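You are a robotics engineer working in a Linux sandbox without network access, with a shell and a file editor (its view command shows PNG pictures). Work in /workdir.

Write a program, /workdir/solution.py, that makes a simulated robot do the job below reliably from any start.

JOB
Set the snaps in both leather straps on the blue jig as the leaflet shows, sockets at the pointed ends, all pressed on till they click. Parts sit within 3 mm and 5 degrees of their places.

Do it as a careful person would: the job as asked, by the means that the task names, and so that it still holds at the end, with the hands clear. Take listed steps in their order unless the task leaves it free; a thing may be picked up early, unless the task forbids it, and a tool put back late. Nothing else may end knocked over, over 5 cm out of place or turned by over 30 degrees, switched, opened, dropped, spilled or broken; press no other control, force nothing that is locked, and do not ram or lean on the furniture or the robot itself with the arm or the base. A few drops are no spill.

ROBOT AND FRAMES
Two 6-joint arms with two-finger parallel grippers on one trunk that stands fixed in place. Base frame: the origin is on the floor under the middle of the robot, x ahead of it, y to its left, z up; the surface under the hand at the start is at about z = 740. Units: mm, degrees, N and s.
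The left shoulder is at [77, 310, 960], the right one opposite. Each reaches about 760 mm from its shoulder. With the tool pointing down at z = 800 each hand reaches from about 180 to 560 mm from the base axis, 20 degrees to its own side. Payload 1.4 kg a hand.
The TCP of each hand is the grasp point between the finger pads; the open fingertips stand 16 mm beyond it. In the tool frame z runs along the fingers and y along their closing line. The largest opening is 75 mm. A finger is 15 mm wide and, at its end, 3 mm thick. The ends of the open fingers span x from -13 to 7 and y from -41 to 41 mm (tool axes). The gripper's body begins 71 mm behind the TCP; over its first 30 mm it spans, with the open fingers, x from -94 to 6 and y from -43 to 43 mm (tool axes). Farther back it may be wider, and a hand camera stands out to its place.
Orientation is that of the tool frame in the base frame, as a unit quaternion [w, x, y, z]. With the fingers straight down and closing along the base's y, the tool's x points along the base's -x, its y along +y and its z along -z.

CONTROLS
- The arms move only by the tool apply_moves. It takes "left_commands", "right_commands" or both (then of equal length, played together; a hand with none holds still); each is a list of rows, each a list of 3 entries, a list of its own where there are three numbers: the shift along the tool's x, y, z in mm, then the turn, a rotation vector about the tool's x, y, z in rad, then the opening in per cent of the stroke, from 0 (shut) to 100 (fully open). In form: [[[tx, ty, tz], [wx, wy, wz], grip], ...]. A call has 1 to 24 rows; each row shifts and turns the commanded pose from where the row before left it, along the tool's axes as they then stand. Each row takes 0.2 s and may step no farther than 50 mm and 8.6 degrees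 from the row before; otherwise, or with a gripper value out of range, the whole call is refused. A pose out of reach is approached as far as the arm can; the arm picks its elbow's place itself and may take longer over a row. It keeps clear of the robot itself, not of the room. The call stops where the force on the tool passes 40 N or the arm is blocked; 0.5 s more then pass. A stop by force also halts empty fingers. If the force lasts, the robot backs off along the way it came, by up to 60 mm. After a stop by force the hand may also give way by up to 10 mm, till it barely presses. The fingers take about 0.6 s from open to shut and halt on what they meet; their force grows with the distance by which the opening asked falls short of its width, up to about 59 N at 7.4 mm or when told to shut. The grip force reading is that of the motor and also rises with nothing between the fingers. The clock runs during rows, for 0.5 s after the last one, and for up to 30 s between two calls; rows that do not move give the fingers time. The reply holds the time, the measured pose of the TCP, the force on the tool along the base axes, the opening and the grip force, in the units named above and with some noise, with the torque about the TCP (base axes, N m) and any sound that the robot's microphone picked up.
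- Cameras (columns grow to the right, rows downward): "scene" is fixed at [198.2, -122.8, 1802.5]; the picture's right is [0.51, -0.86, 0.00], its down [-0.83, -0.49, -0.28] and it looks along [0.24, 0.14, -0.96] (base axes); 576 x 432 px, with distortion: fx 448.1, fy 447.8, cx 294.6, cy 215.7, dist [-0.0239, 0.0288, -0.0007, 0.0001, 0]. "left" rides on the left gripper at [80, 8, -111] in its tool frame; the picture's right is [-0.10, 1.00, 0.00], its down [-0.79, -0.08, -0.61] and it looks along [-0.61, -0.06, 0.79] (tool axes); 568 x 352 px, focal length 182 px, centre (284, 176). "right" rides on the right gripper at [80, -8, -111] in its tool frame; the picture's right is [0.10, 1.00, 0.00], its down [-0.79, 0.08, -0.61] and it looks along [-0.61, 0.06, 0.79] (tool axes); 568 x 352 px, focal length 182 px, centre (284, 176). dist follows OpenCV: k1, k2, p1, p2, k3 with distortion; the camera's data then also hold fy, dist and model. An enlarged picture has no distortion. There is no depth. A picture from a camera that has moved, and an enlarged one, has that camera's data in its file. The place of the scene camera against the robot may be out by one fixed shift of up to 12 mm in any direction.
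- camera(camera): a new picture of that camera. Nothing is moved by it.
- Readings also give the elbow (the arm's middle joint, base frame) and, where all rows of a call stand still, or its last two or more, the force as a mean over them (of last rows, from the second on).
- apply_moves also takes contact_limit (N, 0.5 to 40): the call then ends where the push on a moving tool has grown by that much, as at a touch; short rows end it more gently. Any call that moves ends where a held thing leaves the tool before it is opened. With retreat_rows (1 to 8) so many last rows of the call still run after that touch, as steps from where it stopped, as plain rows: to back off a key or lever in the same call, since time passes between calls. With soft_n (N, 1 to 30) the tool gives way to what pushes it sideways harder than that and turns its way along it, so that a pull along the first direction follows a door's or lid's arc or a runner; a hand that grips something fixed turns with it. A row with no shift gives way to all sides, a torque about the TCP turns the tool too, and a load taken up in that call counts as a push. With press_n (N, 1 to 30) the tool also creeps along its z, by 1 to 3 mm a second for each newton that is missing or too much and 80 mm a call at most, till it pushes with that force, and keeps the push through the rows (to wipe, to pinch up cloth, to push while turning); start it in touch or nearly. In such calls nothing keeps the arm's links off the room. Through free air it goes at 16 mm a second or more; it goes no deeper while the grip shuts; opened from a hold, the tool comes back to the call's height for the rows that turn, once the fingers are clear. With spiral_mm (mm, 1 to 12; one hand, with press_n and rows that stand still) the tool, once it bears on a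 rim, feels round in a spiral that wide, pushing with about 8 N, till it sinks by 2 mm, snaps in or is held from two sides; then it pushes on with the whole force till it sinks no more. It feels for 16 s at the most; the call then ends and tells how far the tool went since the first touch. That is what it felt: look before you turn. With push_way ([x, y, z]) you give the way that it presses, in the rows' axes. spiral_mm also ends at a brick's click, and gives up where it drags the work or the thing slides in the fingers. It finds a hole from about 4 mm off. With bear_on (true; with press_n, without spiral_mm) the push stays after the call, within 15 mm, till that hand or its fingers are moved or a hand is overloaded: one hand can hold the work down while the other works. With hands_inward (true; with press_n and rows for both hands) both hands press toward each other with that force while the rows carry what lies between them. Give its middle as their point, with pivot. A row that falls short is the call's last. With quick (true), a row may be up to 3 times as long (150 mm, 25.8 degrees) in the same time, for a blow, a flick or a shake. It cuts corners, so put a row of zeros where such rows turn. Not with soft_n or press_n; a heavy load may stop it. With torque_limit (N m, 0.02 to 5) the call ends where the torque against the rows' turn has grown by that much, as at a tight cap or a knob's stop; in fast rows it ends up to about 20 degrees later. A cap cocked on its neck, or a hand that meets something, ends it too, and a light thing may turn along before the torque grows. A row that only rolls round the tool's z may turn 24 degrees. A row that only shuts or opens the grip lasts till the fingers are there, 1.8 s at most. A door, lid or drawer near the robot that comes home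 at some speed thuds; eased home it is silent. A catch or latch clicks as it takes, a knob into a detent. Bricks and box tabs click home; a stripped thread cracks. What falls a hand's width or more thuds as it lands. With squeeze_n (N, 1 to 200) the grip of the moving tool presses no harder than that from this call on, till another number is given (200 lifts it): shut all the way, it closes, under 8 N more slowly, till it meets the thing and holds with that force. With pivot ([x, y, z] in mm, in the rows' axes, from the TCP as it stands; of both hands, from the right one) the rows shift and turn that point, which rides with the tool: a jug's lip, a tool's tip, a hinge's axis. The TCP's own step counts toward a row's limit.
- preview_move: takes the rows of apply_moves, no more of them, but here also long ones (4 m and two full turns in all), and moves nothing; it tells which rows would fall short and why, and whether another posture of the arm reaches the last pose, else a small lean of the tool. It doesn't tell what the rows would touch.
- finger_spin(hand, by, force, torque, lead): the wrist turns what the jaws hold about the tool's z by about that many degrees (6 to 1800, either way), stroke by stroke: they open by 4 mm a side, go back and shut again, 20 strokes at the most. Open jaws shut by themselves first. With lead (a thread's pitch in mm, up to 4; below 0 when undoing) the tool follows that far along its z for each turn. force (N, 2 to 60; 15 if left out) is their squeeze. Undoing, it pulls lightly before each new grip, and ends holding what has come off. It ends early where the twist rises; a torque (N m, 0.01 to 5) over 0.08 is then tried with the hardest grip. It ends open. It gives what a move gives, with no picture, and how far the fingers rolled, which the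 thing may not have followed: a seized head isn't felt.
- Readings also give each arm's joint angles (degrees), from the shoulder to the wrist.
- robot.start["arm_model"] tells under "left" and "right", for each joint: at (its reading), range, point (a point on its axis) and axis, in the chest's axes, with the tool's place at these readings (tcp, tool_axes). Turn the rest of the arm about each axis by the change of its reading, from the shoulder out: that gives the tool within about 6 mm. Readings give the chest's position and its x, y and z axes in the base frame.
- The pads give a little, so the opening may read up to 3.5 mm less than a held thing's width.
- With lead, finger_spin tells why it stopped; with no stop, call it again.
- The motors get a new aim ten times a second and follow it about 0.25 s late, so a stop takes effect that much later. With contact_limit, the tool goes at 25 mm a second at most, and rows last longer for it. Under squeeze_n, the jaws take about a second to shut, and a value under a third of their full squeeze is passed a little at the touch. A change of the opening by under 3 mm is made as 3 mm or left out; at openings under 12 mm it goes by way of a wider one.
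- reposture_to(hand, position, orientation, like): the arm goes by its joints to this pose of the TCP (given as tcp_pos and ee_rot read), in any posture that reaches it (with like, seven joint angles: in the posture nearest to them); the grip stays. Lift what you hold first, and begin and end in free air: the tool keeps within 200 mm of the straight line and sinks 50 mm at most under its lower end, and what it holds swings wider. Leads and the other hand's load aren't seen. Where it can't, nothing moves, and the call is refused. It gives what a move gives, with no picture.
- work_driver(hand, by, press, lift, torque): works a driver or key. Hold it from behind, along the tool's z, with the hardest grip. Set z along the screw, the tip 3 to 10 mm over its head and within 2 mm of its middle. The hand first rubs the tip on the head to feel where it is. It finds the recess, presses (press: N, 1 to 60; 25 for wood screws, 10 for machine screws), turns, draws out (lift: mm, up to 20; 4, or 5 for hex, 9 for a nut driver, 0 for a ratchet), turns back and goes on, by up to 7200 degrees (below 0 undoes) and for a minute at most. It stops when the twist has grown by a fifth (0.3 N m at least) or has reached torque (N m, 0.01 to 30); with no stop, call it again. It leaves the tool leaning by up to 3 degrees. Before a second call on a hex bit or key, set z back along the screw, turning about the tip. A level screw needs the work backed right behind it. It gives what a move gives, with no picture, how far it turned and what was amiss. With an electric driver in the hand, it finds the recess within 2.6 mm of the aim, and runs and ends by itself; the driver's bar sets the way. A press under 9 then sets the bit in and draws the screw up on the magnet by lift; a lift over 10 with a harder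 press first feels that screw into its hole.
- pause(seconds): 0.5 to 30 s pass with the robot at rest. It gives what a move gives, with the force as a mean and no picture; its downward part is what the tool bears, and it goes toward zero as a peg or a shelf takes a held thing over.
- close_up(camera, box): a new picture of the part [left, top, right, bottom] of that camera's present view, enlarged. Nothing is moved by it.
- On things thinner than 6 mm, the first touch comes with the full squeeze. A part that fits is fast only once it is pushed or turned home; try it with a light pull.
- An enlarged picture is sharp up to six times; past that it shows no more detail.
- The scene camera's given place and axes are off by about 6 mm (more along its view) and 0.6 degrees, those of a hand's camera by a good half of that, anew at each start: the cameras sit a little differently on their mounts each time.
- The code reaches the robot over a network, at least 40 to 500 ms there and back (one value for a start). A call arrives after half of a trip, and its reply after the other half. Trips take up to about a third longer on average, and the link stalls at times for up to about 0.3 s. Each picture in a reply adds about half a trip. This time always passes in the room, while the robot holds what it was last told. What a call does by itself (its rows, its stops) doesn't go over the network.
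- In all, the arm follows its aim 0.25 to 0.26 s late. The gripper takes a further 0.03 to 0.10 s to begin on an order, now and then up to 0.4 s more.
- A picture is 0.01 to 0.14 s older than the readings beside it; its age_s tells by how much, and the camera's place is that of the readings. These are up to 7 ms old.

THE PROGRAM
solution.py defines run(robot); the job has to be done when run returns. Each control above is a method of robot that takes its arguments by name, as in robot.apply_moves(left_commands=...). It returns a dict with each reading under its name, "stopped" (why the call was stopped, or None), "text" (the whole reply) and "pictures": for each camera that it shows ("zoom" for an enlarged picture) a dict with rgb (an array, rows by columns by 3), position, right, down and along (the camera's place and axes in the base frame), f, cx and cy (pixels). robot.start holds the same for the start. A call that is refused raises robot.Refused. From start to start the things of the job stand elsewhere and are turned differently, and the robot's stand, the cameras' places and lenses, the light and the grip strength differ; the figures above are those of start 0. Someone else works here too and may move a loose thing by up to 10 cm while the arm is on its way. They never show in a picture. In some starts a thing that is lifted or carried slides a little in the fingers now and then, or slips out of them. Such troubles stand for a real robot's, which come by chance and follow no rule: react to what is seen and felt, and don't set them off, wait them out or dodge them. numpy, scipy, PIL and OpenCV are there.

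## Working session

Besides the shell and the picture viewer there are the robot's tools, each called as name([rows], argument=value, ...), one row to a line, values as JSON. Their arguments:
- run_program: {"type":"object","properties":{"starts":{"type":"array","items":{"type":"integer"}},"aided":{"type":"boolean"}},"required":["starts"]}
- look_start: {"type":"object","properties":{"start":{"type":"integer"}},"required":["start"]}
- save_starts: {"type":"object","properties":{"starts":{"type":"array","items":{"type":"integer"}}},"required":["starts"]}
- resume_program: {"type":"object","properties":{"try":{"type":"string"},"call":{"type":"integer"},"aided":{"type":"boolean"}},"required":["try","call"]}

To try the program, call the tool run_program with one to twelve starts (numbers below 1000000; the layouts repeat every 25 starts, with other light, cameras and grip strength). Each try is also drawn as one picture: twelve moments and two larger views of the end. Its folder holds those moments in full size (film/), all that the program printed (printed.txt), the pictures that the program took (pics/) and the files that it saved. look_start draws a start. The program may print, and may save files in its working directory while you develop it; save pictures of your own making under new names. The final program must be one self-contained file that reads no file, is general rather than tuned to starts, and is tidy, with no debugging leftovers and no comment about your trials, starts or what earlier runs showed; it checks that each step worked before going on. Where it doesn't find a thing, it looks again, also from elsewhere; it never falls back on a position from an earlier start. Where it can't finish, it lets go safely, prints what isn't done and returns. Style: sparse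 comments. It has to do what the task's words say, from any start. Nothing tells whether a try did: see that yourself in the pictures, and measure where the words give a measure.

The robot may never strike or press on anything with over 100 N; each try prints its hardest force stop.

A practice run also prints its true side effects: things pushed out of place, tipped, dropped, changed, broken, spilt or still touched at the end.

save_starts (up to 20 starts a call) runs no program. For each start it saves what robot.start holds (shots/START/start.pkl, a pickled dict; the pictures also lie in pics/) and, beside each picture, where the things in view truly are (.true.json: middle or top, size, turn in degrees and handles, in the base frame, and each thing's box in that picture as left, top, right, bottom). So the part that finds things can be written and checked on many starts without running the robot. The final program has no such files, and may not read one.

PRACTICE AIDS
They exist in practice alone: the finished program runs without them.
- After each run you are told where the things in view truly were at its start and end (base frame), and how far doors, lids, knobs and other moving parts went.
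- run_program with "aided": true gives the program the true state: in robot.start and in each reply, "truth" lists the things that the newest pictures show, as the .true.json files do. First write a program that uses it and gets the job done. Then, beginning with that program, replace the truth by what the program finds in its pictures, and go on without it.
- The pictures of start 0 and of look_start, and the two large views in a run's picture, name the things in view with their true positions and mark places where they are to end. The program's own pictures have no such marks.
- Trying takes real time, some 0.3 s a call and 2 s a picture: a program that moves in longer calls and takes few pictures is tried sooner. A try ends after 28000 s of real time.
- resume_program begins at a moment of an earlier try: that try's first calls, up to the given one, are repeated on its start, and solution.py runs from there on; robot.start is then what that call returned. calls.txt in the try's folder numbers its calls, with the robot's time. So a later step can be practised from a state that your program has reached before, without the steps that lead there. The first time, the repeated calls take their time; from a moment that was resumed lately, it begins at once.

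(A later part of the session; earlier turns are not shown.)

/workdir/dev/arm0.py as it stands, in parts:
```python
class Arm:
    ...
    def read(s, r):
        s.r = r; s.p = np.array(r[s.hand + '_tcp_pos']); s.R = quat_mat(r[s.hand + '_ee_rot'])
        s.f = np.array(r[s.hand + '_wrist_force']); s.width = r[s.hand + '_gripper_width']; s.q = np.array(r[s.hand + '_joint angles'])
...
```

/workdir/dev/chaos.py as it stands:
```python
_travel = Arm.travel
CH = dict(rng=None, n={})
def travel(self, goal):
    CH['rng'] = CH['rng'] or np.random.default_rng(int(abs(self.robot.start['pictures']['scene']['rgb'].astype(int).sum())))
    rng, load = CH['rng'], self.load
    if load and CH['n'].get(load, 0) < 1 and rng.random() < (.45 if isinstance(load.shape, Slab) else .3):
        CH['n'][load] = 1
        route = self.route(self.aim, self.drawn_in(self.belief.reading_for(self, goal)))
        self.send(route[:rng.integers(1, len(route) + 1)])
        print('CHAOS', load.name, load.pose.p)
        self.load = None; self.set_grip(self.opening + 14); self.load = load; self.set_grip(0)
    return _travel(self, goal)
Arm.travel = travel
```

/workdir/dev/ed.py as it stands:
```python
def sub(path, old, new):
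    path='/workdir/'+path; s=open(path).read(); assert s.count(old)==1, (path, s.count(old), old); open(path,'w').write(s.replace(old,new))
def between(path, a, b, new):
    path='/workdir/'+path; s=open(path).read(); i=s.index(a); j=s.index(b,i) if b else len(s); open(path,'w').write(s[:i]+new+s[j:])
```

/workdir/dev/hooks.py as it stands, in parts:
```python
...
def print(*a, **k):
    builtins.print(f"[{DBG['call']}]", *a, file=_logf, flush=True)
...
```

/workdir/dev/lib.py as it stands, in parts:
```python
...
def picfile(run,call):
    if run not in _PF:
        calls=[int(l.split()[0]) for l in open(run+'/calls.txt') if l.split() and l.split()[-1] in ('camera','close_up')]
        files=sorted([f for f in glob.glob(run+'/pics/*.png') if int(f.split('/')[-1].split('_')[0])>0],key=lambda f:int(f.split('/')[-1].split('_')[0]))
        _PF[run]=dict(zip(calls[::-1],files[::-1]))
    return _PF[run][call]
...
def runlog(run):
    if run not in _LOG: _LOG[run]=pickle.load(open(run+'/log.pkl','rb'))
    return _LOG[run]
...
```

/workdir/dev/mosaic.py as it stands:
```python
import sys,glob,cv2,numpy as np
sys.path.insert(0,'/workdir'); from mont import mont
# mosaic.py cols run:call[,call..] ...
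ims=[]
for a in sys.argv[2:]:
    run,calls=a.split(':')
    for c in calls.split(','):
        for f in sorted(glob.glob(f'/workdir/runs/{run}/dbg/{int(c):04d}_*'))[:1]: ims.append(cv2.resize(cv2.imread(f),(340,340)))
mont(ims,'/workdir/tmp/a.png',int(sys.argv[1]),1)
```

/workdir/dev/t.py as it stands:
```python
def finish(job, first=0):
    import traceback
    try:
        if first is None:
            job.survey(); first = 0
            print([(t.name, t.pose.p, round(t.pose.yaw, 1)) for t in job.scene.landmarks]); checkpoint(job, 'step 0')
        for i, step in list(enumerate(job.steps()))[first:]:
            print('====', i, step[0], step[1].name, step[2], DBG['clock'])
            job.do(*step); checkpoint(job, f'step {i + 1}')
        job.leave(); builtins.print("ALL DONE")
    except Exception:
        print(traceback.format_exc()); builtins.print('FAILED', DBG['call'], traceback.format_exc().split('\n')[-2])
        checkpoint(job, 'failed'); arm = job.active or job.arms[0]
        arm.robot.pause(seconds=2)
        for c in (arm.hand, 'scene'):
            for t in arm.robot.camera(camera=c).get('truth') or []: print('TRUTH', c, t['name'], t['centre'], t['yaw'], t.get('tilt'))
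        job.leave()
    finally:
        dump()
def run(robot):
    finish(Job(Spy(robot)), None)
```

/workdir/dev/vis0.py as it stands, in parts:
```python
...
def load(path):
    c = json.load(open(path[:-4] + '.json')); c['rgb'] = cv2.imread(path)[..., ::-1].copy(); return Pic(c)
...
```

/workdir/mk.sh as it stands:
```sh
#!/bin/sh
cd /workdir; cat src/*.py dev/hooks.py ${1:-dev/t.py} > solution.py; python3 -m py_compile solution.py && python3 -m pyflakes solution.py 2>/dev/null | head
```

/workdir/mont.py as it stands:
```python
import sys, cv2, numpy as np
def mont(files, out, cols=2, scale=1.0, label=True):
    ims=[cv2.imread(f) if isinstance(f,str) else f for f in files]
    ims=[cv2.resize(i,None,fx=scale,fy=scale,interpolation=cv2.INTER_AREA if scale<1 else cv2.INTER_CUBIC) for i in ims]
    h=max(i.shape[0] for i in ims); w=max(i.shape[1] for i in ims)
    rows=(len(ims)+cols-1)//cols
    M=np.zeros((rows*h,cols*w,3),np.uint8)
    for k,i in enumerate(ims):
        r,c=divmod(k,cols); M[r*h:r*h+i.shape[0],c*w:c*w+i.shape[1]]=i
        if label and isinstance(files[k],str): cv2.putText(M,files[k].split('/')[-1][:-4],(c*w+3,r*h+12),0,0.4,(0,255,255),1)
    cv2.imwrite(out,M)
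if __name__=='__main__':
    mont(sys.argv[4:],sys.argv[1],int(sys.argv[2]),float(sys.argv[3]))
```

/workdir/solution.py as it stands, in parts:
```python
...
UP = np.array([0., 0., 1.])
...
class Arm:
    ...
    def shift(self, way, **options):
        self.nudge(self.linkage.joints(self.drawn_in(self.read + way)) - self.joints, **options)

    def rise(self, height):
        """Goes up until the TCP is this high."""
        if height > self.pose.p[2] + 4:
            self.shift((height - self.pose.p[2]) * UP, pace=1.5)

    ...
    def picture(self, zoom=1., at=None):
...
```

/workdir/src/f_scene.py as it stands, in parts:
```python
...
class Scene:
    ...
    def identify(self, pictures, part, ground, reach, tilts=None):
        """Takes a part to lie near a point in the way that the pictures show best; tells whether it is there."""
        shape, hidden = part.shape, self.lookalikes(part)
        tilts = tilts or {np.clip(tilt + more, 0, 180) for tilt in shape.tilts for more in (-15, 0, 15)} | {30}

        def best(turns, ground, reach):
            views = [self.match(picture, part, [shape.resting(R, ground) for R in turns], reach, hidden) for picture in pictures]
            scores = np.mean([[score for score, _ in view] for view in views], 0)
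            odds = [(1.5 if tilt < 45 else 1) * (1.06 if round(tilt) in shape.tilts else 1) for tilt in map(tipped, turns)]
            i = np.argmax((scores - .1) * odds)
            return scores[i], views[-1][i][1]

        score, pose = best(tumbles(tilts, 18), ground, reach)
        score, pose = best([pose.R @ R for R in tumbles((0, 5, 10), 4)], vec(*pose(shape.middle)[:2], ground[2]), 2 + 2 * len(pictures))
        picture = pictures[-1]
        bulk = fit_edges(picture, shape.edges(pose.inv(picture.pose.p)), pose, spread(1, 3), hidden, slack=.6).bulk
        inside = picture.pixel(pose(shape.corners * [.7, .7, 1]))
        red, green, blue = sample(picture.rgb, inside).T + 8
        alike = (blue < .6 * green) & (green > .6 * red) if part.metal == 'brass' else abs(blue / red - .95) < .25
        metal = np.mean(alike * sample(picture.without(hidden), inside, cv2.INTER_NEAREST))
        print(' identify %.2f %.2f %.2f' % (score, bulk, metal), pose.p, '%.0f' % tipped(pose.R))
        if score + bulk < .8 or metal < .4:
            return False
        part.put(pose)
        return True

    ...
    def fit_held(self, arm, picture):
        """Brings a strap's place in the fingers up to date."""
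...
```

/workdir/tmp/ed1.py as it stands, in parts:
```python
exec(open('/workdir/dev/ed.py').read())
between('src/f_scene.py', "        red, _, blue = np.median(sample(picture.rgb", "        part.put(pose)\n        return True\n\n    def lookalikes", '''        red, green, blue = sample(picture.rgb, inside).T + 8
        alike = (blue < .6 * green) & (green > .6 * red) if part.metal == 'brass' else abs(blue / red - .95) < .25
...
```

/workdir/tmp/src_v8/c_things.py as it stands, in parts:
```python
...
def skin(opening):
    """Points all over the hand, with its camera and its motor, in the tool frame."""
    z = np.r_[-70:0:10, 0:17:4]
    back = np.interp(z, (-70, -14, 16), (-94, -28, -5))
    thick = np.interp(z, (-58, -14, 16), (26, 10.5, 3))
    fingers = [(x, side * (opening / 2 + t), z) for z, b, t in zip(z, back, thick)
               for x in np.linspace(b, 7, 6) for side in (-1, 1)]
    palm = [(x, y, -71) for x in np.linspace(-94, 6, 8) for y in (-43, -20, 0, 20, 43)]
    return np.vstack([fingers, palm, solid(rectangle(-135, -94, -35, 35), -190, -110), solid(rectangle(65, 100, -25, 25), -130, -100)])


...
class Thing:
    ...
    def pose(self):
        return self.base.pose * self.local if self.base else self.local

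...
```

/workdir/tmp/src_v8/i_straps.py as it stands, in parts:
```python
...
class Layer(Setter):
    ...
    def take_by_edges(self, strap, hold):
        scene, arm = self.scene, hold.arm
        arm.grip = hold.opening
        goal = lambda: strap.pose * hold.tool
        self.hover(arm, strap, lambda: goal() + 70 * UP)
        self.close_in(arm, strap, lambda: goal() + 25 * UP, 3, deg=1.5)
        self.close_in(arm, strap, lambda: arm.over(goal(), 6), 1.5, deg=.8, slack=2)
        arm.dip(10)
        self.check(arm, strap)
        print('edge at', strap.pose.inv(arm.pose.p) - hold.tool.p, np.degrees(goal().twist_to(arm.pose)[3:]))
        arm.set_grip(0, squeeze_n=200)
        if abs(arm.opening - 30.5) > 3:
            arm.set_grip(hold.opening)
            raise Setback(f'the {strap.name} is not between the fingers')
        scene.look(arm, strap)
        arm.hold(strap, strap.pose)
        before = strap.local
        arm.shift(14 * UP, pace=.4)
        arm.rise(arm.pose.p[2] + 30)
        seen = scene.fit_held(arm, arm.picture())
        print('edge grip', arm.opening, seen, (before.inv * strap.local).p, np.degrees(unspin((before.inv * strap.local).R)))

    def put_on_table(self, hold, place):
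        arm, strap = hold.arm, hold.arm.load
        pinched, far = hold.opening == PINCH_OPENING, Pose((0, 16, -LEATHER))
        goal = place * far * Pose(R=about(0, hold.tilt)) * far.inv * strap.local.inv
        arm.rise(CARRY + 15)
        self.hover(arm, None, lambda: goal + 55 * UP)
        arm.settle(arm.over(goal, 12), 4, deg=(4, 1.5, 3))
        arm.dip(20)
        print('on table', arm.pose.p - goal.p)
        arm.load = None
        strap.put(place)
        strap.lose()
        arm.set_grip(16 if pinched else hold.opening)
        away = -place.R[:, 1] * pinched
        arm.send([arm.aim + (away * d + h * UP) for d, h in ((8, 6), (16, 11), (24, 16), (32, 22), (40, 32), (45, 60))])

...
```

resume_program(try="035_start134", call=643, aided=true)

```text
start 134: the program ran to its end; ended at 1498 s after 153 calls; force stops 0; side effects: none; picture: runs/040_start134/film.png
truly, at the start (base frame, mm): snap jig middle [511.0, 50.0, 751.0], turned -90.0 degrees; brass snap cap middle [549.0, 429.0, 767.0], turned -115.0 degrees; brass snap cap middle [528.0, 383.0, 767.0], turned -115.0 degrees; brass snap cap middle [507.0, 338.0, 767.0], turned -115.0 degrees; brass snap cap middle [487.0, 292.0, 767.0], turned -115.0 degrees; brown leather strap middle [625.0, 78.0, 756.0], turned -95.0 degrees; nickel snap cap middle [516.0, -205.0, 767.0], turned -70.0 degrees; nickel snap cap middle [534.0, -252.0, 767.0], turned -70.0 degrees; nickel snap cap middle [551.0, -299.0, 767.0], turned -70.0 degrees; nickel snap cap middle [568.0, -345.0, 767.0], turned -70.0 degrees; black leather strap middle [689.0, 73.0, 756.0], turned -95.0 degrees; brass snap socket middle [555.0, 316.0, 763.0], turned -115.0 degrees; brass snap socket middle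 [596.0, 407.0, 763.0], turned -115.0 degrees; brass snap stud middle [534.0, 271.0, 764.0], turned -115.0 degrees; brass snap stud middle [575.0, 362.0, 764.0], turned -115.0 degrees; nickel snap socket middle [600.0, -280.0, 763.0], turned -70.0 degrees
truly, at the end (base frame, mm): snap jig middle [511.0, 50.0, 751.0], turned -90.0 degrees; brass snap cap middle [535.0, 93.0, 759.0], turned -136.0 degrees; brass snap cap middle [535.0, 135.0, 759.0], turned -139.0 degrees; brown leather strap middle [535.0, 59.0, 758.0], turned -90.0 degrees; nickel snap cap middle [481.0, 7.0, 759.0], turned -30.0 degrees; nickel snap cap middle [481.0, -34.0, 759.0], turned -45.0 degrees; black leather strap middle [480.0, 60.0, 758.0], turned -90.0 degrees; brass snap socket middle [535.0, 135.0, 764.0], turned -131.0 degrees; brass snap socket middle [535.0, 93.0, 764.0], turned -133.0 degrees; brass snap stud middle [535.0, 6.0, 764.0], turned -143.0 degrees; brass snap stud middle [536.0, -35.0, 764.0], turned -127.0 degrees; nickel snap socket middle [600.0, -280.0, 763.0], turned -70.0 degrees; nickel snap socket middle [559.0, -192.0, 761.0], turned -64.0 degrees; nickel snap stud middle [617.0, -327.0, 764.0], turned -70.0 degrees; nickel snap stud middle [582.0, -234.0, 764.0], turned -70.0 degrees; brass parts board middle [541.0, 350.0, 752.0], turned -115.0 degrees
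ALL DONE
```

```bash
cd /workdir && grep "identify\|SETB\|across\|landing\| shut\|on table\| at \|table\|pick" runs/040_start134/log.txt | cut -c1-100 | tail -24; python3 - <<'EOF'
import pickle,numpy as np
np.set_printoptions(precision=1,suppress=True,linewidth=200)
for run,cs in (('039_start131',range(598,606)),):
    D=pickle.load(open(f'/workdir/runs/{run}/log.pkl','rb'))
    for c in cs:
        n,k,r=D['replies'][c]
        if n=='apply_moves': print(c,r['left_tcp_pos'],r['left_wrist_force'],r['left_torque'],r['left_joint angles'],[m['aim'][0] for m in D['moves'] if m['call']==c],[t['centre'] for t in r.get('truth') or [] if 'brass snap cap' in t['name'] and t['centre'][0]<350])
D=pickle.load(open('/workdir/runs/035_start134/log.pkl','rb'))
for c in (26,280,300,330,360,400,640):
    for d in range(c,c+8):
        ts=[t['centre'] for t in D['replies'][d][2].get('truth') or [] if 'nickel snap socket' in t['name']]
        if ts: print(d,ts); break
EOF
```

```text
[679]  identify 0.28 0.61 0.00 [640.22  35.02 748.64] 134
[680]  identify 0.19 0.45 0.00 [607.98  -2.48 749.  ] 161
[681]  identify 0.28 0.46 0.00 [572.32 -35.75 748.59] 123
[685]  identify 0.36 0.86 0.97 [548.82 -15.92 760.33] 25
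[688]  identify 0.34 0.80 0.95 [548.62 -16.47 760.33] 25
[688] across right [np.float64(1.447042321454215e-15), 36, 1] 24.99999999999999
[688] pick brass stud right 36.0
[714]  at [-0.78  1.94 -1.75]
[715]  shut 0.8
[716] SETBACK the brass stud does not sit in the fingers
[722]  identify 0.32 0.83 0.97 [552.07 -14.86 758.78] 15
[725]  identify 0.32 0.77 0.99 [551.15 -14.51 759.57] 20
[725] across right [np.float64(0.0), 28, 1] 19.999999999999993
[725] pick brass stud right 27.999999999999996
[734]  at [1.08 0.23 3.06]
[735]  shut 16.8
[737] landing [390. -75. 740.] 0 48 0 1.2507587735741137
[744]  on table [3.26 3.22 0.53]
[751]  identify 0.48 0.92 0.99 [396.66 -70.88 740.  ] 0
[754]  identify 0.47 0.92 0.97 [396.11 -72.66 740.  ] 0
[754] pick brass stud right 24.000000000000004
[762]  table 1.5071811562709172 740.7446416662717
[769]  at [-0.08 -0.26  0.61]
[770]  shut 9.2
599 [266.5, 110.2, 762.1] [1.3, -1.0, 0.1] [0.0, -0.1, -0.02] [26.8, 60.3, 0.0, 86.6, 69.2, 69.1, 24.7] [array([265.1, 110.9, 757.4])] [[260.0, 116.0, 758.0]]
600 [266.4, 110.4, 761.6] [1.8, -1.1, 3.7] [0.03, -0.46, 0.0] [26.8, 60.2, 0.0, 86.8, 68.9, 69.1, 24.4] [array([264.9, 110.9, 756.9])] [[260.0, 116.0, 758.0]]
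601 [266.5, 110.5, 761.2] [2.8, -1.1, 3.9] [0.05, -0.44, -0.07] [26.7, 60.0, 0.0, 87.2, 68.5, 69.0, 24.4] [array([265. , 111. , 756.9])] [[260.0, 116.0, 758.0]]
602 [266.0, 110.0, 760.9] [0.1, 1.0, 3.3] [0.1, -0.44, 0.14] [26.9, 60.0, 0.0, 87.2, 68.4, 69.1, 24.5] [array([264.8, 111.1, 757. ])] [[260.0, 116.0, 757.0]]
603 [265.6, 110.5, 761.4] [4.0, -0.4, 12.8] [-0.08, -1.33, 0.12] [26.8, 60.8, 0.0, 86.1, 69.8, 69.0, 24.3] [array([256.8, 114.6, 748.4])] [[260.0, 116.0, 759.0]]
604 [264.9, 110.6, 763.9] [-1.3, 0.1, 1.5] [-0.04, 0.0, -0.03] [26.8, 60.6, 0.0, 86.2, 70.2, 69.0, 24.3] [array([256.8, 114.6, 748.4])] [[277.0, 119.0, 747.0]]
605 [264.0, 112.2, 774.3] [-1.6, -0.7, 0.5] [0.02, 0.04, 0.03] [26.7, 58.5, 0.0, 87.3, 70.9, 69.1, 24.2] [array([265. , 110.8, 783.5])] [[277.0, 119.0, 747.0]]
26 [[600.0, -280.0, 763.0]]
280 [[600.0, -280.0, 763.0]]
300 [[600.0, -280.0, 763.0]]
330 [[600.0, -280.0, 763.0]]
360 [[600.0, -280.0, 763.0]]
400 [[600.0, -280.0, 763.0]]
640 [[600.0, -280.0, 763.0]]
```

```bash
cd /workdir && python3 - <<'EOF'
exec(open('/workdir/dev/ed.py').read())
sub('src/c_things.py', "palm = [(x, y, -71)", "palm = [(x, y, -62)")
sub('src/f_scene.py', "metal < .4:", "metal < .5:")
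between('src/i_straps.py', "        before = strap.local\n", "    def put_on_table", '''        arm.shift(14 * UP, pace=.4)
        arm.rise(arm.pose.p[2] + 30)
        scene.fit_held(arm, arm.picture())

''')
EOF
cat > final.sh <<'EOF'
#!/bin/sh
cd /workdir; cat src/*.py | grep -v "^ *print('" > solution.py; python3 -m py_compile solution.py && python3 -m pyflakes solution.py 2>/dev/null; grep -n "print" solution.py; wc -l solution.py
EOF
chmod +x final.sh; ./final.sh; cp -r src tmp/src_v9
```

```text
1861:        print(f'Stopped, as {trouble}. Not set:', ', '.join(names))
1862 solution.py
```

run_program(starts=[206,209])

```text
start 206: the program ran to its end; ended at 1136 s after 808 calls; force stops 0; side effects: none; picture: runs/041_start206/film.png
truly, at the start (base frame, mm): snap jig middle [489.0, -41.0, 751.0], turned -5.0 degrees; brass snap cap middle [446.0, 217.0, 767.0], turned -52.0 degrees; brass snap cap middle [477.0, 178.0, 767.0], turned -52.0 degrees; brass snap cap middle [508.0, 138.0, 767.0], turned -52.0 degrees; brass snap cap middle [539.0, 99.0, 767.0], turned -52.0 degrees; brown leather strap middle [682.0, -64.0, 756.0], turned -86.0 degrees; nickel snap cap middle [453.0, -242.0, 767.0], turned -83.0 degrees; nickel snap cap middle [459.0, -292.0, 767.0], turned -83.0 degrees; nickel snap cap middle [465.0, -342.0, 767.0], turned -83.0 degrees; nickel snap cap middle [471.0, -391.0, 767.0], turned -83.0 degrees; black leather strap middle [746.0, -60.0, 756.0], turned -86.0 degrees; brass snap socket middle [549.0, 170.0, 763.0], turned -52.0 degrees; brass snap socket middle [487.0, 249.0, 763.0], turned -52.0 degrees; brass snap stud middle [580.0, 131.0, 764.0], turned -52.0 degrees; brass snap stud middle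 [518.0, 210.0, 764.0], turned -52.0 degrees; nickel snap socket middle [517.0, -335.0, 763.0], turned -83.0 degrees
truly, at the end (base frame, mm): snap jig middle [489.0, -41.0, 751.0], turned -5.0 degrees; brown leather strap middle [483.0, -16.0, 758.0], turned -5.0 degrees; nickel snap cap middle [530.0, -74.0, 759.0], turned -53.0 degrees; nickel snap cap middle [572.0, -77.0, 759.0], turned -53.0 degrees; black leather strap middle [478.0, -71.0, 758.0], turned -4.0 degrees; brass snap socket middle [407.0, -10.0, 764.0], turned -79.0 degrees; brass snap socket middle [449.0, -13.0, 764.0], turned -86.0 degrees; brass snap stud middle [535.0, -21.0, 764.0], turned -63.0 degrees; brass snap stud middle [577.0, -25.0, 764.0], turned -72.0 degrees; nickel snap socket middle [444.0, -68.0, 764.0], turned -48.0 degrees; nickel snap socket middle [402.0, -64.0, 764.0], turned -57.0 degrees; nickel snap stud middle [572.0, -77.0, 764.0], turned -43.0 degrees; nickel snap stud middle [530.0, -74.0, 764.0], turned -60.0 degrees; nickel parts board middle [488.0, -314.0, 752.0], turned -83.0 degrees; brass parts board middle [513.0, 174.0, 752.0], turned -52.0 degrees

start 209: the program ran to its end; ended at 1378 s after 806 calls; force stops 0; side effects: none; picture: runs/041_start209/film.png
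truly, at the start (base frame, mm): snap jig middle [511.0, 50.0, 751.0], turned -90.0 degrees; brass snap cap middle [549.0, 429.0, 767.0], turned -115.0 degrees; brass snap cap middle [528.0, 383.0, 767.0], turned -115.0 degrees; brass snap cap middle [507.0, 338.0, 767.0], turned -115.0 degrees; brass snap cap middle [487.0, 292.0, 767.0], turned -115.0 degrees; brown leather strap middle [625.0, 78.0, 756.0], turned -95.0 degrees; nickel snap cap middle [516.0, -205.0, 767.0], turned -70.0 degrees; nickel snap cap middle [534.0, -252.0, 767.0], turned -70.0 degrees; nickel snap cap middle [551.0, -299.0, 767.0], turned -70.0 degrees; nickel snap cap middle [568.0, -345.0, 767.0], turned -70.0 degrees; black leather strap middle [689.0, 73.0, 756.0], turned -95.0 degrees; brass snap socket middle [555.0, 316.0, 763.0], turned -115.0 degrees; brass snap socket middle [596.0, 407.0, 763.0], turned -115.0 degrees; brass snap stud middle [534.0, 271.0, 764.0], turned -115.0 degrees; brass snap stud middle [575.0, 362.0, 764.0], turned -115.0 degrees; nickel snap socket middle [600.0, -280.0, 763.0], turned -70.0 degrees
truly, at the end (base frame, mm): snap jig middle [511.0, 50.0, 751.0], turned -90.0 degrees; brass snap cap middle [536.0, 93.0, 759.0], turned -136.0 degrees; brown leather strap middle [535.0, 59.0, 758.0], turned -90.0 degrees; nickel snap cap middle [481.0, 8.0, 759.0], turned -37.0 degrees; nickel snap cap middle [482.0, -35.0, 759.0], turned -33.0 degrees; black leather strap middle [480.0, 59.0, 758.0], turned -90.0 degrees; brass snap socket middle [534.0, 135.0, 764.0], turned -133.0 degrees; brass snap socket middle [536.0, 93.0, 764.0], turned -148.0 degrees; brass snap stud middle [536.0, 7.0, 764.0], turned -143.0 degrees; brass snap stud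 middle [536.0, -36.0, 764.0], turned -151.0 degrees; nickel snap socket middle [481.0, 93.0, 764.0], turned -25.0 degrees; nickel snap socket middle [480.0, 135.0, 764.0], turned -36.0 degrees; nickel snap stud middle [482.0, -35.0, 764.0], turned -34.0 degrees; nickel snap stud middle [481.0, 8.0, 764.0], turned -33.0 degrees; brass parts board middle [541.0, 350.0, 752.0], turned -115.0 degrees; nickel parts board middle [567.0, -266.0, 752.0], turned -69.0 degrees
```

View /workdir/runs/041_start206/film.png

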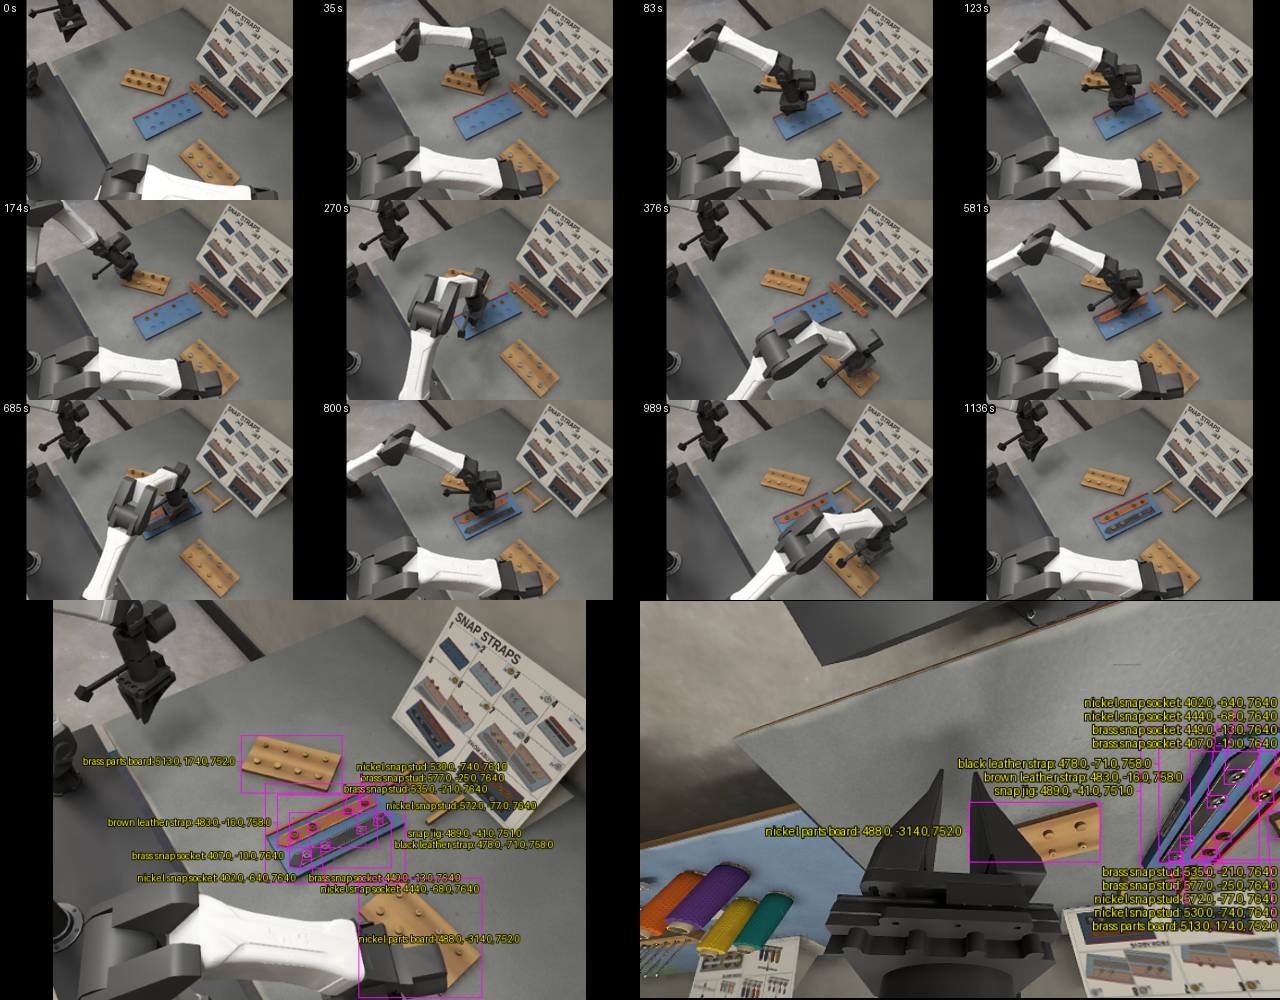

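```bash
cd /workdir; cat runs/041_start20*/printed.txt | head; ls runs/041_start206/film; cat dev/t.py dev/chaos.py > tmp/test.py; sed -i 's/(.45 if isinstance(load.shape, Slab) else .3)/(.35 if isinstance(load.shape, Slab) else .14 if load.shape is CAP else .3)/' dev/chaos.py; cat dev/t.py dev/chaos.py > tmp/test.py; ./mk.sh tmp/test.py
```

```text
00_0s.png
01_35s.png
02_83s.png
03_123s.png
04_174s.png
05_270s.png
06_376s.png
07_581s.png
08_685s.png
09_800s.png
10_989s.png
11_1136s.png
```

run_program(starts=[152,155,160,163], aided=true)

```text
start 152: the program ran to its end; ended at 1283 s after 784 calls; force stops 0; side effects: none; picture: runs/042_start152/film.png
truly, at the start (base frame, mm): snap jig middle [419.0, 74.0, 751.0], turned -172.0 degrees; brass snap cap middle [523.0, 391.0, 767.0], turned -120.0 degrees; brass snap cap middle [498.0, 348.0, 767.0], turned -120.0 degrees; brass snap cap middle [473.0, 304.0, 767.0], turned -120.0 degrees; brass snap cap middle [449.0, 261.0, 767.0], turned -120.0 degrees; brown leather strap middle [605.0, 11.0, 756.0], turned -90.0 degrees; nickel snap cap middle [385.0, -195.0, 767.0], turned -61.0 degrees; nickel snap cap middle [409.0, -239.0, 767.0], turned -61.0 degrees; nickel snap cap middle [433.0, -283.0, 767.0], turned -61.0 degrees; nickel snap cap middle [457.0, -327.0, 767.0], turned -61.0 degrees; black leather strap middle [669.0, 11.0, 756.0], turned -90.0 degrees; brass snap socket middle [519.0, 279.0, 763.0], turned -120.0 degrees; brass snap socket middle [568.0, 365.0, 763.0], turned -120.0 degrees; brass snap stud middle [494.0, 235.0, 764.0], turned -120.0 degrees; brass snap stud middle [543.0, 322.0, 764.0], turned -120.0 degrees; nickel snap socket middle [479.0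, -258.0, 763.0], turned -61.0 degrees
truly, at the end (base frame, mm): snap jig middle [419.0, 74.0, 751.0], turned -172.0 degrees; brown leather strap middle [432.0, 51.0, 758.0], turned -171.0 degrees; nickel snap cap middle [458.0, 111.0, 759.0], turned -38.0 degrees; nickel snap cap middle [373.0, 98.0, 759.0], turned -7.0 degrees; nickel snap cap middle [331.0, 92.0, 759.0], turned -11.0 degrees; black leather strap middle [424.0, 105.0, 758.0], turned -172.0 degrees; brass snap socket middle [507.0, 63.0, 764.0], turned -142.0 degrees; brass snap socket middle [466.0, 57.0, 764.0], turned -156.0 degrees; brass snap stud middle [381.0, 44.0, 764.0], turned -150.0 degrees; brass snap stud middle [339.0, 38.0, 764.0], turned -159.0 degrees; nickel snap socket middle [458.0, 111.0, 764.0], turned -21.0 degrees; nickel snap socket middle [499.0, 115.0, 764.0], turned -41.0 degrees; nickel snap stud middle [331.0, 92.0, 764.0], turned -7.0 degrees; nickel snap stud middle [373.0, 98.0, 764.0], turned -20.0 degrees; nickel parts board middle [443.0, -248.0, 752.0], turned -61.0 degrees; brass parts board middle [508.0, 313.0, 752.0], turned -120.0 degrees
ALL DONE

start 155: the program ran to its end; ended at 1673 s after 1059 calls; force stops 0; side effects: none; picture: runs/042_start155/film.png
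truly, at the start (base frame, mm): snap jig middle [511.0, -50.0, 751.0], turned -90.0 degrees; brass snap cap middle [495.0, 361.0, 767.0], turned -104.0 degrees; brass snap cap middle [483.0, 312.0, 767.0], turned -104.0 degrees; brass snap cap middle [472.0, 264.0, 767.0], turned -104.0 degrees; brass snap cap middle [460.0, 215.0, 767.0], turned -104.0 degrees; brown leather strap middle [619.0, 13.0, 756.0], turned -94.0 degrees; nickel snap cap middle [466.0, -271.0, 767.0], turned -119.0 degrees; nickel snap cap middle [441.0, -315.0, 767.0], turned -119.0 degrees; nickel snap cap middle [417.0, -358.0, 767.0], turned -119.0 degrees; nickel snap cap middle [392.0, -402.0, 767.0], turned -119.0 degrees; black leather strap middle [683.0, 9.0, 756.0], turned -94.0 degrees; brass snap socket middle [522.0, 251.0, 763.0], turned -104.0 degrees; brass snap socket middle [546.0, 349.0, 763.0], turned -104.0 degrees; brass snap stud middle [510.0, 203.0, 764.0], turned -104.0 degrees; brass snap stud middle [534.0, 300.0, 764.0], turned -104.0 degrees; nickel snap socket middle [462.0, -384.0, 763.0], turned -119.0 degrees
truly, at the end (base frame, mm): snap jig middle [511.0, -50.0, 751.0], turned -90.0 degrees; brass snap cap middle [536.0, 35.0, 759.0], turned -105.0 degrees; brown leather strap middle [536.0, -41.0, 758.0], turned -90.0 degrees; nickel snap cap middle [482.0, 36.0, 759.0], turned -79.0 degrees; nickel snap cap middle [482.0, -7.0, 759.0], turned -77.0 degrees; nickel snap cap middle [482.0, -94.0, 759.0], turned -77.0 degrees; black leather strap middle [482.0, -41.0, 758.0], turned -90.0 degrees; brass snap socket middle [536.0, 35.0, 764.0], turned -127.0 degrees; brass snap socket middle [536.0, -8.0, 764.0], turned -145.0 degrees; brass snap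 stud middle [535.0, -93.0, 764.0], turned -132.0 degrees; brass snap stud middle [536.0, -135.0, 764.0], turned 180.0 degrees; nickel snap socket middle [482.0, -7.0, 764.0], turned -76.0 degrees; nickel snap socket middle [482.0, 36.0, 764.0], turned -71.0 degrees; nickel snap stud middle [481.0, -136.0, 764.0], turned 1.0 degrees; nickel snap stud middle [482.0, -94.0, 764.0], turned -86.0 degrees; nickel parts board middle [454.0, -349.0, 752.0], turned -119.0 degrees
ALL DONE

start 160: the program ran to its end; ended at 1406 s after 989 calls; force stops 0; side effects: none; picture: runs/042_start160/film.png
truly, at the start (base frame, mm): snap jig middle [448.0, -85.0, 751.0], turned 179.0 degrees; brass snap cap middle [507.0, 249.0, 767.0], turned -64.0 degrees; brass snap cap middle [529.0, 204.0, 767.0], turned -64.0 degrees; brass snap cap middle [551.0, 159.0, 767.0], turned -64.0 degrees; brass snap cap middle [573.0, 115.0, 767.0], turned -64.0 degrees; brown leather strap middle [626.0, -96.0, 756.0], turned -90.0 degrees; nickel snap cap middle [500.0, -287.0, 767.0], turned -115.0 degrees; nickel snap cap middle [479.0, -333.0, 767.0], turned -115.0 degrees; nickel snap cap middle [458.0, -378.0, 767.0], turned -115.0 degrees; nickel snap cap middle [437.0, -423.0, 767.0], turned -115.0 degrees; black leather strap middle [690.0, -96.0, 756.0], turned -90.0 degrees; brass snap socket middle [598.0, 182.0, 763.0], turned -64.0 degrees; brass snap socket middle [554.0, 272.0, 763.0], turned -64.0 degrees; brass snap stud middle [620.0, 137.0, 764.0], turned -64.0 degrees; brass snap stud middle [576.0, 227.0, 764.0], turned -64.0 degrees; nickel snap socket middle [505.0, -400.0, 763.0], turned -115.0 degrees
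truly, at the end (base frame, mm): snap jig middle [448.0, -85.0, 751.0], turned 179.0 degrees; brown leather strap middle [457.0, -109.0, 758.0], turned 179.0 degrees; nickel snap cap middle [533.0, -57.0, 759.0], turned -99.0 degrees; nickel snap cap middle [492.0, -56.0, 759.0], turned -79.0 degrees; nickel snap cap middle [406.0, -54.0, 759.0], turned -75.0 degrees; nickel snap cap middle [364.0, -53.0, 759.0], turned -59.0 degrees; black leather strap middle [458.0, -55.0, 758.0], turned 179.0 degrees; brass snap socket middle [532.0, -111.0, 764.0], turned -137.0 degrees; brass snap socket middle [491.0, -110.0, 764.0], turned -109.0 degrees; brass snap stud middle [405.0, -108.0, 764.0], turned -150.0 degrees; brass snap stud middle [363.0, -108.0, 764.0], turned -117.0 degrees; nickel snap socket middle [492.0, -56.0, 764.0], turned -83.0 degrees; nickel snap socket middle [533.0, -57.0, 764.0], turned -87.0 degrees; nickel snap stud middle [364.0, -53.0, 764.0], turned -73.0 degrees; nickel snap stud middle [406.0, -54.0, 764.0], turned -77.0 degrees; nickel parts board middle [492.0, -365.0, 752.0], turned -115.0 degrees
ALL DONE

start 163: the program ran to its end; ended at 121 s after 78 calls; force stops 0; side effects: none; picture: runs/042_start163/film.png
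truly, at the start (base frame, mm): snap jig middle [437.0, -40.0, 751.0], turned -128.0 degrees; brass snap cap middle [485.0, 337.0, 767.0], turned -87.0 degrees; brass snap cap middle [488.0, 287.0, 767.0], turned -87.0 degrees; brass snap cap middle [490.0, 237.0, 767.0], turned -87.0 degrees; brass snap cap middle [492.0, 187.0, 767.0], turned -87.0 degrees; brown leather strap middle [613.0, -45.0, 756.0], turned -88.0 degrees; nickel snap cap middle [594.0, -257.0, 767.0], turned -94.0 degrees; nickel snap cap middle [590.0, -307.0, 767.0], turned -94.0 degrees; nickel snap cap middle [586.0, -357.0, 767.0], turned -94.0 degrees; nickel snap cap middle [582.0, -407.0, 767.0], turned -94.0 degrees; black leather strap middle [677.0, -43.0, 756.0], turned -88.0 degrees; brass snap socket middle [542.0, 239.0, 763.0], turned -87.0 degrees; brass snap socket middle [537.0, 339.0, 763.0], turned -87.0 degrees; brass snap stud middle [544.0, 189.0, 764.0], turned -87.0 degrees; brass snap stud middle [539.0, 289.0, 764.0], turned -87.0 degrees; nickel snap socket middle [638.0, -361.0, 763.0], turned -94.0 degrees
truly, at the end (base frame, mm): snap jig middle [437.0, -40.0, 751.0], turned -128.0 degrees; brass snap cap middle [485.0, 337.0, 767.0], turned -87.0 degrees; brass snap cap middle [488.0, 287.0, 767.0], turned -87.0 degrees; brass snap cap middle [490.0, 237.0, 767.0], turned -87.0 degrees; brass snap cap middle [524.0, 158.0, 758.0], turned -93.0 degrees; brown leather strap middle [613.0, -45.0, 756.0], turned -88.0 degrees; nickel snap cap middle [594.0, -257.0, 767.0], turned -94.0 degrees; black leather strap middle [677.0, -43.0, 756.0], turned -88.0 degrees; brass snap socket middle [542.0, 239.0, 763.0], turned -87.0 degrees; brass snap socket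 middle [537.0, 339.0, 763.0], turned -87.0 degrees; brass snap stud middle [544.0, 189.0, 764.0], turned -87.0 degrees; brass snap stud middle [539.0, 289.0, 764.0], turned -87.0 degrees; nickel snap socket middle [646.0, -262.0, 763.0], turned -94.0 degrees; nickel snap stud middle [642.0, -311.0, 764.0], turned -94.0 degrees; brass parts board middle [515.0, 263.0, 752.0], turned -87.0 degrees; nickel parts board middle [614.0, -334.0, 752.0], turned -94.0 degrees
FAILED 74 <run_path>.Trouble: the brass cap is out of reach
```

```bash
cd /workdir; for r in runs/042_*; do echo $r; grep "CHAOS\|SETB\|across\|landing" $r/log.txt | cut -c1-90; done; grep "identify\|pick\| at \|shut" runs/042_start163/log.txt | cut -c1-100; python3 dev/mosaic.py 4 042_start163:$(grep identify runs/042_start163/log.txt | tail -4 | sed 's/\[\([0-9]*\)\].*/\1/' | paste -sd,)
```

```text
runs/042_start152
[165] CHAOS nickel cap [469.81 -81.21 789.27]
[167] SETBACK the nickel cap has slipped out
[373] CHAOS brown strap [421.15  24.46 811.87]
[375] SETBACK the brown strap has slipped out
[424] CHAOS black strap [433.75 249.24 816.05]
[426] SETBACK the black strap has slipped out
runs/042_start155
[303] CHAOS nickel cap [469.62 -93.25 795.03]
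[305] SETBACK the nickel cap has slipped out
[371] CHAOS brown strap [ 462.8  -110.18  798.16]
[373] SETBACK the brown strap has slipped out
[446] SETBACK the black strap is not where it was
[451] SETBACK the right hand does not get to its place
[514] CHAOS brass socket [520.67 224.95 801.61]
[516] SETBACK the brass socket has slipped out
[584] CHAOS brass socket [563.2  227.24 803.28]
[586] SETBACK the brass socket has slipped out
[726] SETBACK the left hand does not get to its place
[726] landing [ 410. -100.  740.] 0 36 0 1.3910433813086986
[870] CHAOS nickel socket [ 507.61 -174.27  803.21]
[872] SETBACK the nickel socket has slipped out
[980] CHAOS nickel stud [ 453.66 -370.77  799.45]
[982] SETBACK the nickel stud has slipped out
[989] across right [np.float64(270.356822262655), 4, 3] 23.898800899818678
[1000] landing [ 310. -100.  740.] 0 -24 3.883884170806823 2.1527227630918033
runs/042_start160
[41] SETBACK the brass cap does not sit in the fingers
[65] CHAOS brass cap [573.37  18.68 798.94]
[67] SETBACK the brass cap has slipped out
[380] CHAOS brown strap [ 450.14 -221.42  801.15]
[382] SETBACK the brown strap has slipped out
[427] CHAOS black strap [ 641.05 -158.6   797.48]
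[429] SETBACK the black strap has slipped out
[514] CHAOS brass socket [608.03 119.74 804.75]
[516] SETBACK the brass socket has slipped out
[523] across left [np.float64(15.0), 32, 3] 0.0
[534] landing [ 390. -200.  740.] 0 32 0 0.36886717543259306
[683] SETBACK the brass stud is not where it was
[705] across left [np.float64(7.889589877621745), 32, 1] 26.677964849344797
[716] landing [270. -25. 740.] 0 8 2.9957210340944584 1.858759591483659
runs/042_start163
[43] CHAOS brass cap [502.08 155.05 795.76]
[45] SETBACK the brass cap has slipped out
[67] SETBACK the brass cap has slipped out
    arm, *way = self.way_across(part)
  File "solution.py", line 1401, in way_across
[27] pick brass cap left 24.000000000000004
[37]  at [-0.19 -1.05 -0.65]
[38]  shut 3.2
[49]  identify 0.38 0.75 0.99 [505.24 155.61 749.67] 128
[52]  identify 0.39 0.82 1.00 [504.55 155.75 751.92] 0
[52] pick brass cap left 24.000000000000004
[62]  at [0.62 0.11 0.4 ]
[63]  shut 3.4
[71]  identify 0.36 0.69 1.00 [524.95 152.85 752.24] 146
[74]  identify 0.35 0.71 1.00 [524.28 154.15 750.54] 134
```

View /workdir/tmp/a.png

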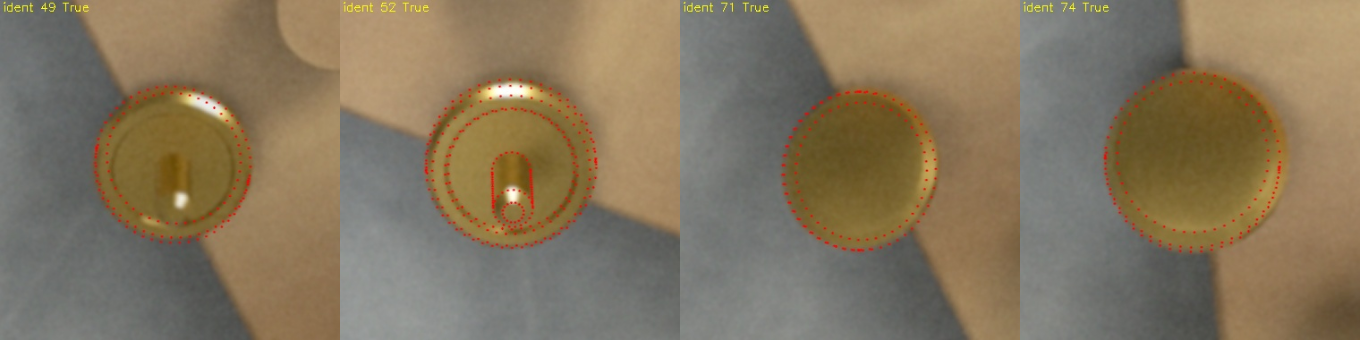

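```bash
cd /workdir && awk -F'[][]' '$2>=27 && $2<=60' runs/042_start160/log.txt | grep -v "aside" | cut -c1-110; echo; awk -F'[][]' '$2>=440 && $2<=458' runs/042_start155/log.txt | grep -v "aside" | cut -c1-150; echo;  awk -F'[][]' '$2>=700 && $2<=727' runs/042_start155/log.txt | grep -v "aside" | cut -c1-130 | tail -22
```

```text
[27]    reg r jig seek True 0.78/1.00 [-1.06 -1.41 -1.69 -0.21  0.16  0.14]
[27] [('jig', array([453.07, -84.6 , 755.91]), np.float64(178.7)), ('board', array([569.49, 194.53, 751.99]), 
[27] CHECKPOINT step 0 33.1
[27] ==== 0 brass cap (-85, 24, -3.6) 33.1
[27] pick brass cap left 36.0
[30]    reg l board seek True 0.90/0.96 [-2.74  1.56 -0.58  0.07  0.35 -0.2 ]
[33]    settle 2.5 2 [-0.51  0.54 -0.74] room 71
[34]    reg l board track True 0.97/1.00 [-0.98  1.04  0.26 -0.07  0.23 -0.05]
[34]    settle 2.5 0 [-1.31  1.56 -1.14] room 72
[35]    measure brass cap [0.2  0.81 0.09] tilt -0.1 score 0.39 bulk 0.86
[38]    settle (1.4, 1.4, 1) 3 [ 0.01  0.09 -0.91] room 74
[39]    reg l board track True 0.95/1.00 [-1.09  0.57  0.46 -0.08  0.21  0.  ]
[39]    settle (1.4, 1.4, 1) 0 [-1.01  0.52 -0.88] room 74
[39]  at [-0.97  0.63 -0.88]
[40]  shut 0.0
[41] SETBACK the brass cap does not sit in the fingers
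[41] CHECKPOINT find 54.0
[44]    reg l board seek True 0.98/1.00 [-0.12 -0.92  0.86  0.03  0.03 -0.12]
[45]  glimpse [559.74 122.2  748.49]
[46]  identify 0.46 0.90 0.99 [557.69 122.35 751.96] 0
[48]    reg l board seek True 0.94/0.99 [-0.38  1.85  0.37  0.09  0.    0.09]
[49]  identify 0.44 0.92 0.99 [556.28 122.63 751.96] 0
[49]  lies [ -14.25 -233.97   -0.37] 0.0
[49] pick brass cap left 38.00000000000001
[51]    reg l board seek True 0.97/1.00 [-1.53  1.33  0.46  0.01  0.44 -0.13]
[53]    settle 2.5 1 [-0.1  -0.63 -1.38] room 75
[53]    settle 2.5 0 [-0.1  -0.63 -1.38] room 75
[54]    measure brass cap [-1.02 -0.16  1.36] tilt -0.3 score 0.36 bulk 0.84
[56]    settle [1.8 1.8 1.8] 1 [-0.17 -0.35  1.29] room 74
[59]    settle (1.4, 1.4, 1) 2 [-0.23  0.85 -0.29] room 74
[60]    settle (1.4, 1.4, 1) 0 [-0.3   0.17 -0.98] room 74
[60]  at [-0.11  0.13 -0.83]

[440]    reg l board seek True 0.98/1.00 [ 0.21 -1.04  1.79 -0.18 -0.23  0.16]
[440]  retrieve (np.float64(0.8843688183609653), np.float64(0.9319727891156463), array([269.17, 172.75, 744.05, 375.54,  40.14, 744.64]), np.float64(0
[440] plan right 52.0 0 [11.87  0.   13.3 ] None
[444]    reg r black strap seek True 0.72/0.88 [ 0.79  1.26 -2.11 -0.4  -0.41 -0.13]
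[445]    settle 3 1 [ 0.34  0.7  -0.96] room 33
[446]    reg r black strap track False 0.02/0.05 [0. 0. 0. 0. 0. 0.]
[446] SETBACK the black strap is not where it was
[446] plan right 52.0 0 [11.87  0.   13.3 ] None
[449]    reg r black strap seek False 0.01/0.01 [0. 0. 0. 0. 0. 0.]
[451]    reg r black strap seek True 0.02/0.04 0.63/0.81 0.66/0.81 [ 18.41 -96.51  -3.29  -0.22  -0.28  -0.17]
[451] SETBACK the right hand does not get to its place
[451] plan left 52.0 0 [-22.8    0.    13.36] None
[454]    reg l black strap seek True 0.88/0.97 [ 1.84 -1.22 -0.36 -0.23 -0.22 -0.03]
[456]    settle 3 2 [-0.16  0.01 -0.11] room 13
[457]    reg l black strap track True 0.92/0.98 [ 0.87 -1.16 -0.61 -0.14 -0.11 -0.05]
[457]    settle 3 0 [ 1.66 -1.55 -0.43] room 13
[458]    settle 1.5 1 [ 0.03 -0.57  0.03] room 12

[702]  SEEN brass stud left [0.3  1.49 0.68] lean 33
[702]  on axis 0.8
[704]   >> apply_moves ['heard: snap']
[704]   press 18 1 [ 0.63  1.66 -3.42]
[708] CHECKPOINT step 13 1113.7
[708] ==== 13 brass stud (85, 24, 3.8) 1113.7
[708] pick brass stud left 38.00000000000001
[711]    reg l board seek True 0.95/0.99 [-0.35 -1.47 -0.42 -0.13 -0.1  -0.06]
[714]    settle 2.5 2 [ 0.39 -0.39  0.78] room 54
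[715]    reg l board track True 0.84/0.93 [0.44 0.23 0.02 0.09 0.06 0.27]
[715]    settle 2.5 0 [ 1.23 -0.29  0.9 ] room 54
[716]    measure brass stud [ 0.13 -0.22  0.05] tilt -0.0 score 0.29 bulk 0.78
[718]    settle (1.4, 1.4, 1) 2 [-0.21  0.05 -0.42] room 54
[719]    reg l board track True 0.49/0.70 [-0.27 -0.25 -0.04 -0.04  0.01  0.03]
[719]    settle (1.4, 1.4, 1) 0 [ 0.25 -0.4  -0.53] room 54
[719]  at [ 0.38 -0.36 -0.44]
[720]  shut 9.3
[721]    reg l board track True 0.51/0.69 [ 0.04  0.11 -0.05 -0.   -0.   -0.01]
[722]  held [ 7.76  0.   19.7 ]
[726]    reg l jig seek True 0.02/0.28 0.62/0.72 0.62/0.72 [-24.57  28.04   5.46   0.43   0.33  -0.87]
[726] SETBACK the left hand does not get to its place
[726] landing [ 410. -100.  740.] 0 36 0 1.3910433813086986
```

```bash
cd /workdir && python3 - <<'EOF'
exec(open('/workdir/dev/lib.py').read())
run='/workdir/runs/042_start160'; D=runlog(run)
for c in range(33,43):
    n,k,r=D['replies'][c]
    print(c,n[:5],[t['centre'] for t in r.get('truth') or [] if 'brass snap cap' in t['name'] and t['centre'][1]<140], r.get('left_tcp_pos'),r.get('left_wrist_force'),r.get('left_gripper_width'))
ims=[cv2.resize(cv2.imread(picfile(run,c)),(852,528),interpolation=cv2.INTER_CUBIC) for c in (35,39)]
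run='/workdir/runs/042_start155'
ims+=[cv2.resize(cv2.imread(picfile(run,c)),(852,528),interpolation=cv2.INTER_CUBIC) for c in (721,726)]
mont(ims,'/workdir/tmp/a.png',2,1)
D=runlog(run)
for c in (702,711,721,726,729,740,760):
    for d in range(c,c+5):
        ts=[(t['name'][:8],t['centre'],t['yaw']) for t in D['replies'][d][2].get('truth') or [] if 'jig' in t['name'] or 'brass parts' in t['name']]
        if ts: print(d,ts); break
EOF
awk -F'[][]' '$2>=727 && $2<=760' runs/042_start155/log.txt | grep "reg" | cut -c1-130 | head
```

```text
33 apply [[573.0, 115.0, 767.0]] [572.0, 116.0, 792.3] [-1.0, 0.6, -0.8] 23.9
34 camer [[573.0, 115.0, 767.0]] None None None
35 close [[573.0, 115.0, 767.0]] None None None
36 apply [[573.0, 115.0, 767.0]] [574.1, 115.2, 777.5] [0.4, -0.7, -0.5] 23.9
37 apply [[573.0, 115.0, 767.0]] [572.6, 116.1, 777.5] [0.0, -0.4, -0.7] 23.9
38 apply [[573.0, 115.0, 767.0]] [573.9, 115.3, 778.0] [0.2, 0.3, -0.3] 23.9
39 camer [[573.0, 115.0, 767.0]] None None None
40 apply [[552.0, 122.0, 759.0]] [574.6, 114.9, 778.8] [0.8, 0.1, -0.6] 0.0
41 apply [[552.0, 122.0, 759.0]] [574.6, 115.1, 778.8] [0.9, 0.7, -0.3] 23.9
42 apply [[552.0, 122.0, 759.0]] [576.7, 113.7, 811.3] [1.1, -0.7, -0.7] 31.0
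702 [('snap jig', [511.0, -50.0, 751.0], -90.0)]
711 [('snap jig', [511.0, -50.0, 751.0], -90.0), ('brass pa', [503.0, 282.0, 752.0], -104.0)]
721 [('snap jig', [511.0, -50.0, 751.0], -90.0), ('brass pa', [503.0, 282.0, 752.0], -104.0)]
726 [('snap jig', [511.0, -50.0, 751.0], -90.0)]
729 [('snap jig', [511.0, -50.0, 751.0], -90.0)]
740 [('snap jig', [511.0, -50.0, 751.0], -90.0)]
760 [('snap jig', [511.0, -50.0, 751.0], -90.0)]
[728]    reg l jig seek True 0.23/0.33 0.83/0.89 0.84/0.91 [ 23.07 -24.37   0.74   0.03   0.56   0.4 ]
[737]    reg r jig seek True 0.90/0.96 [ 0.82 -4.57  2.25 -0.1   0.05  0.3 ]
[741]    reg r jig seek True 0.90/0.97 [ 0.55 -1.82  0.38  0.08 -0.3   0.05]
[744]    reg r jig seek True 0.93/0.95 [-0.86  0.94  0.66 -0.25  0.24  0.3 ]
```

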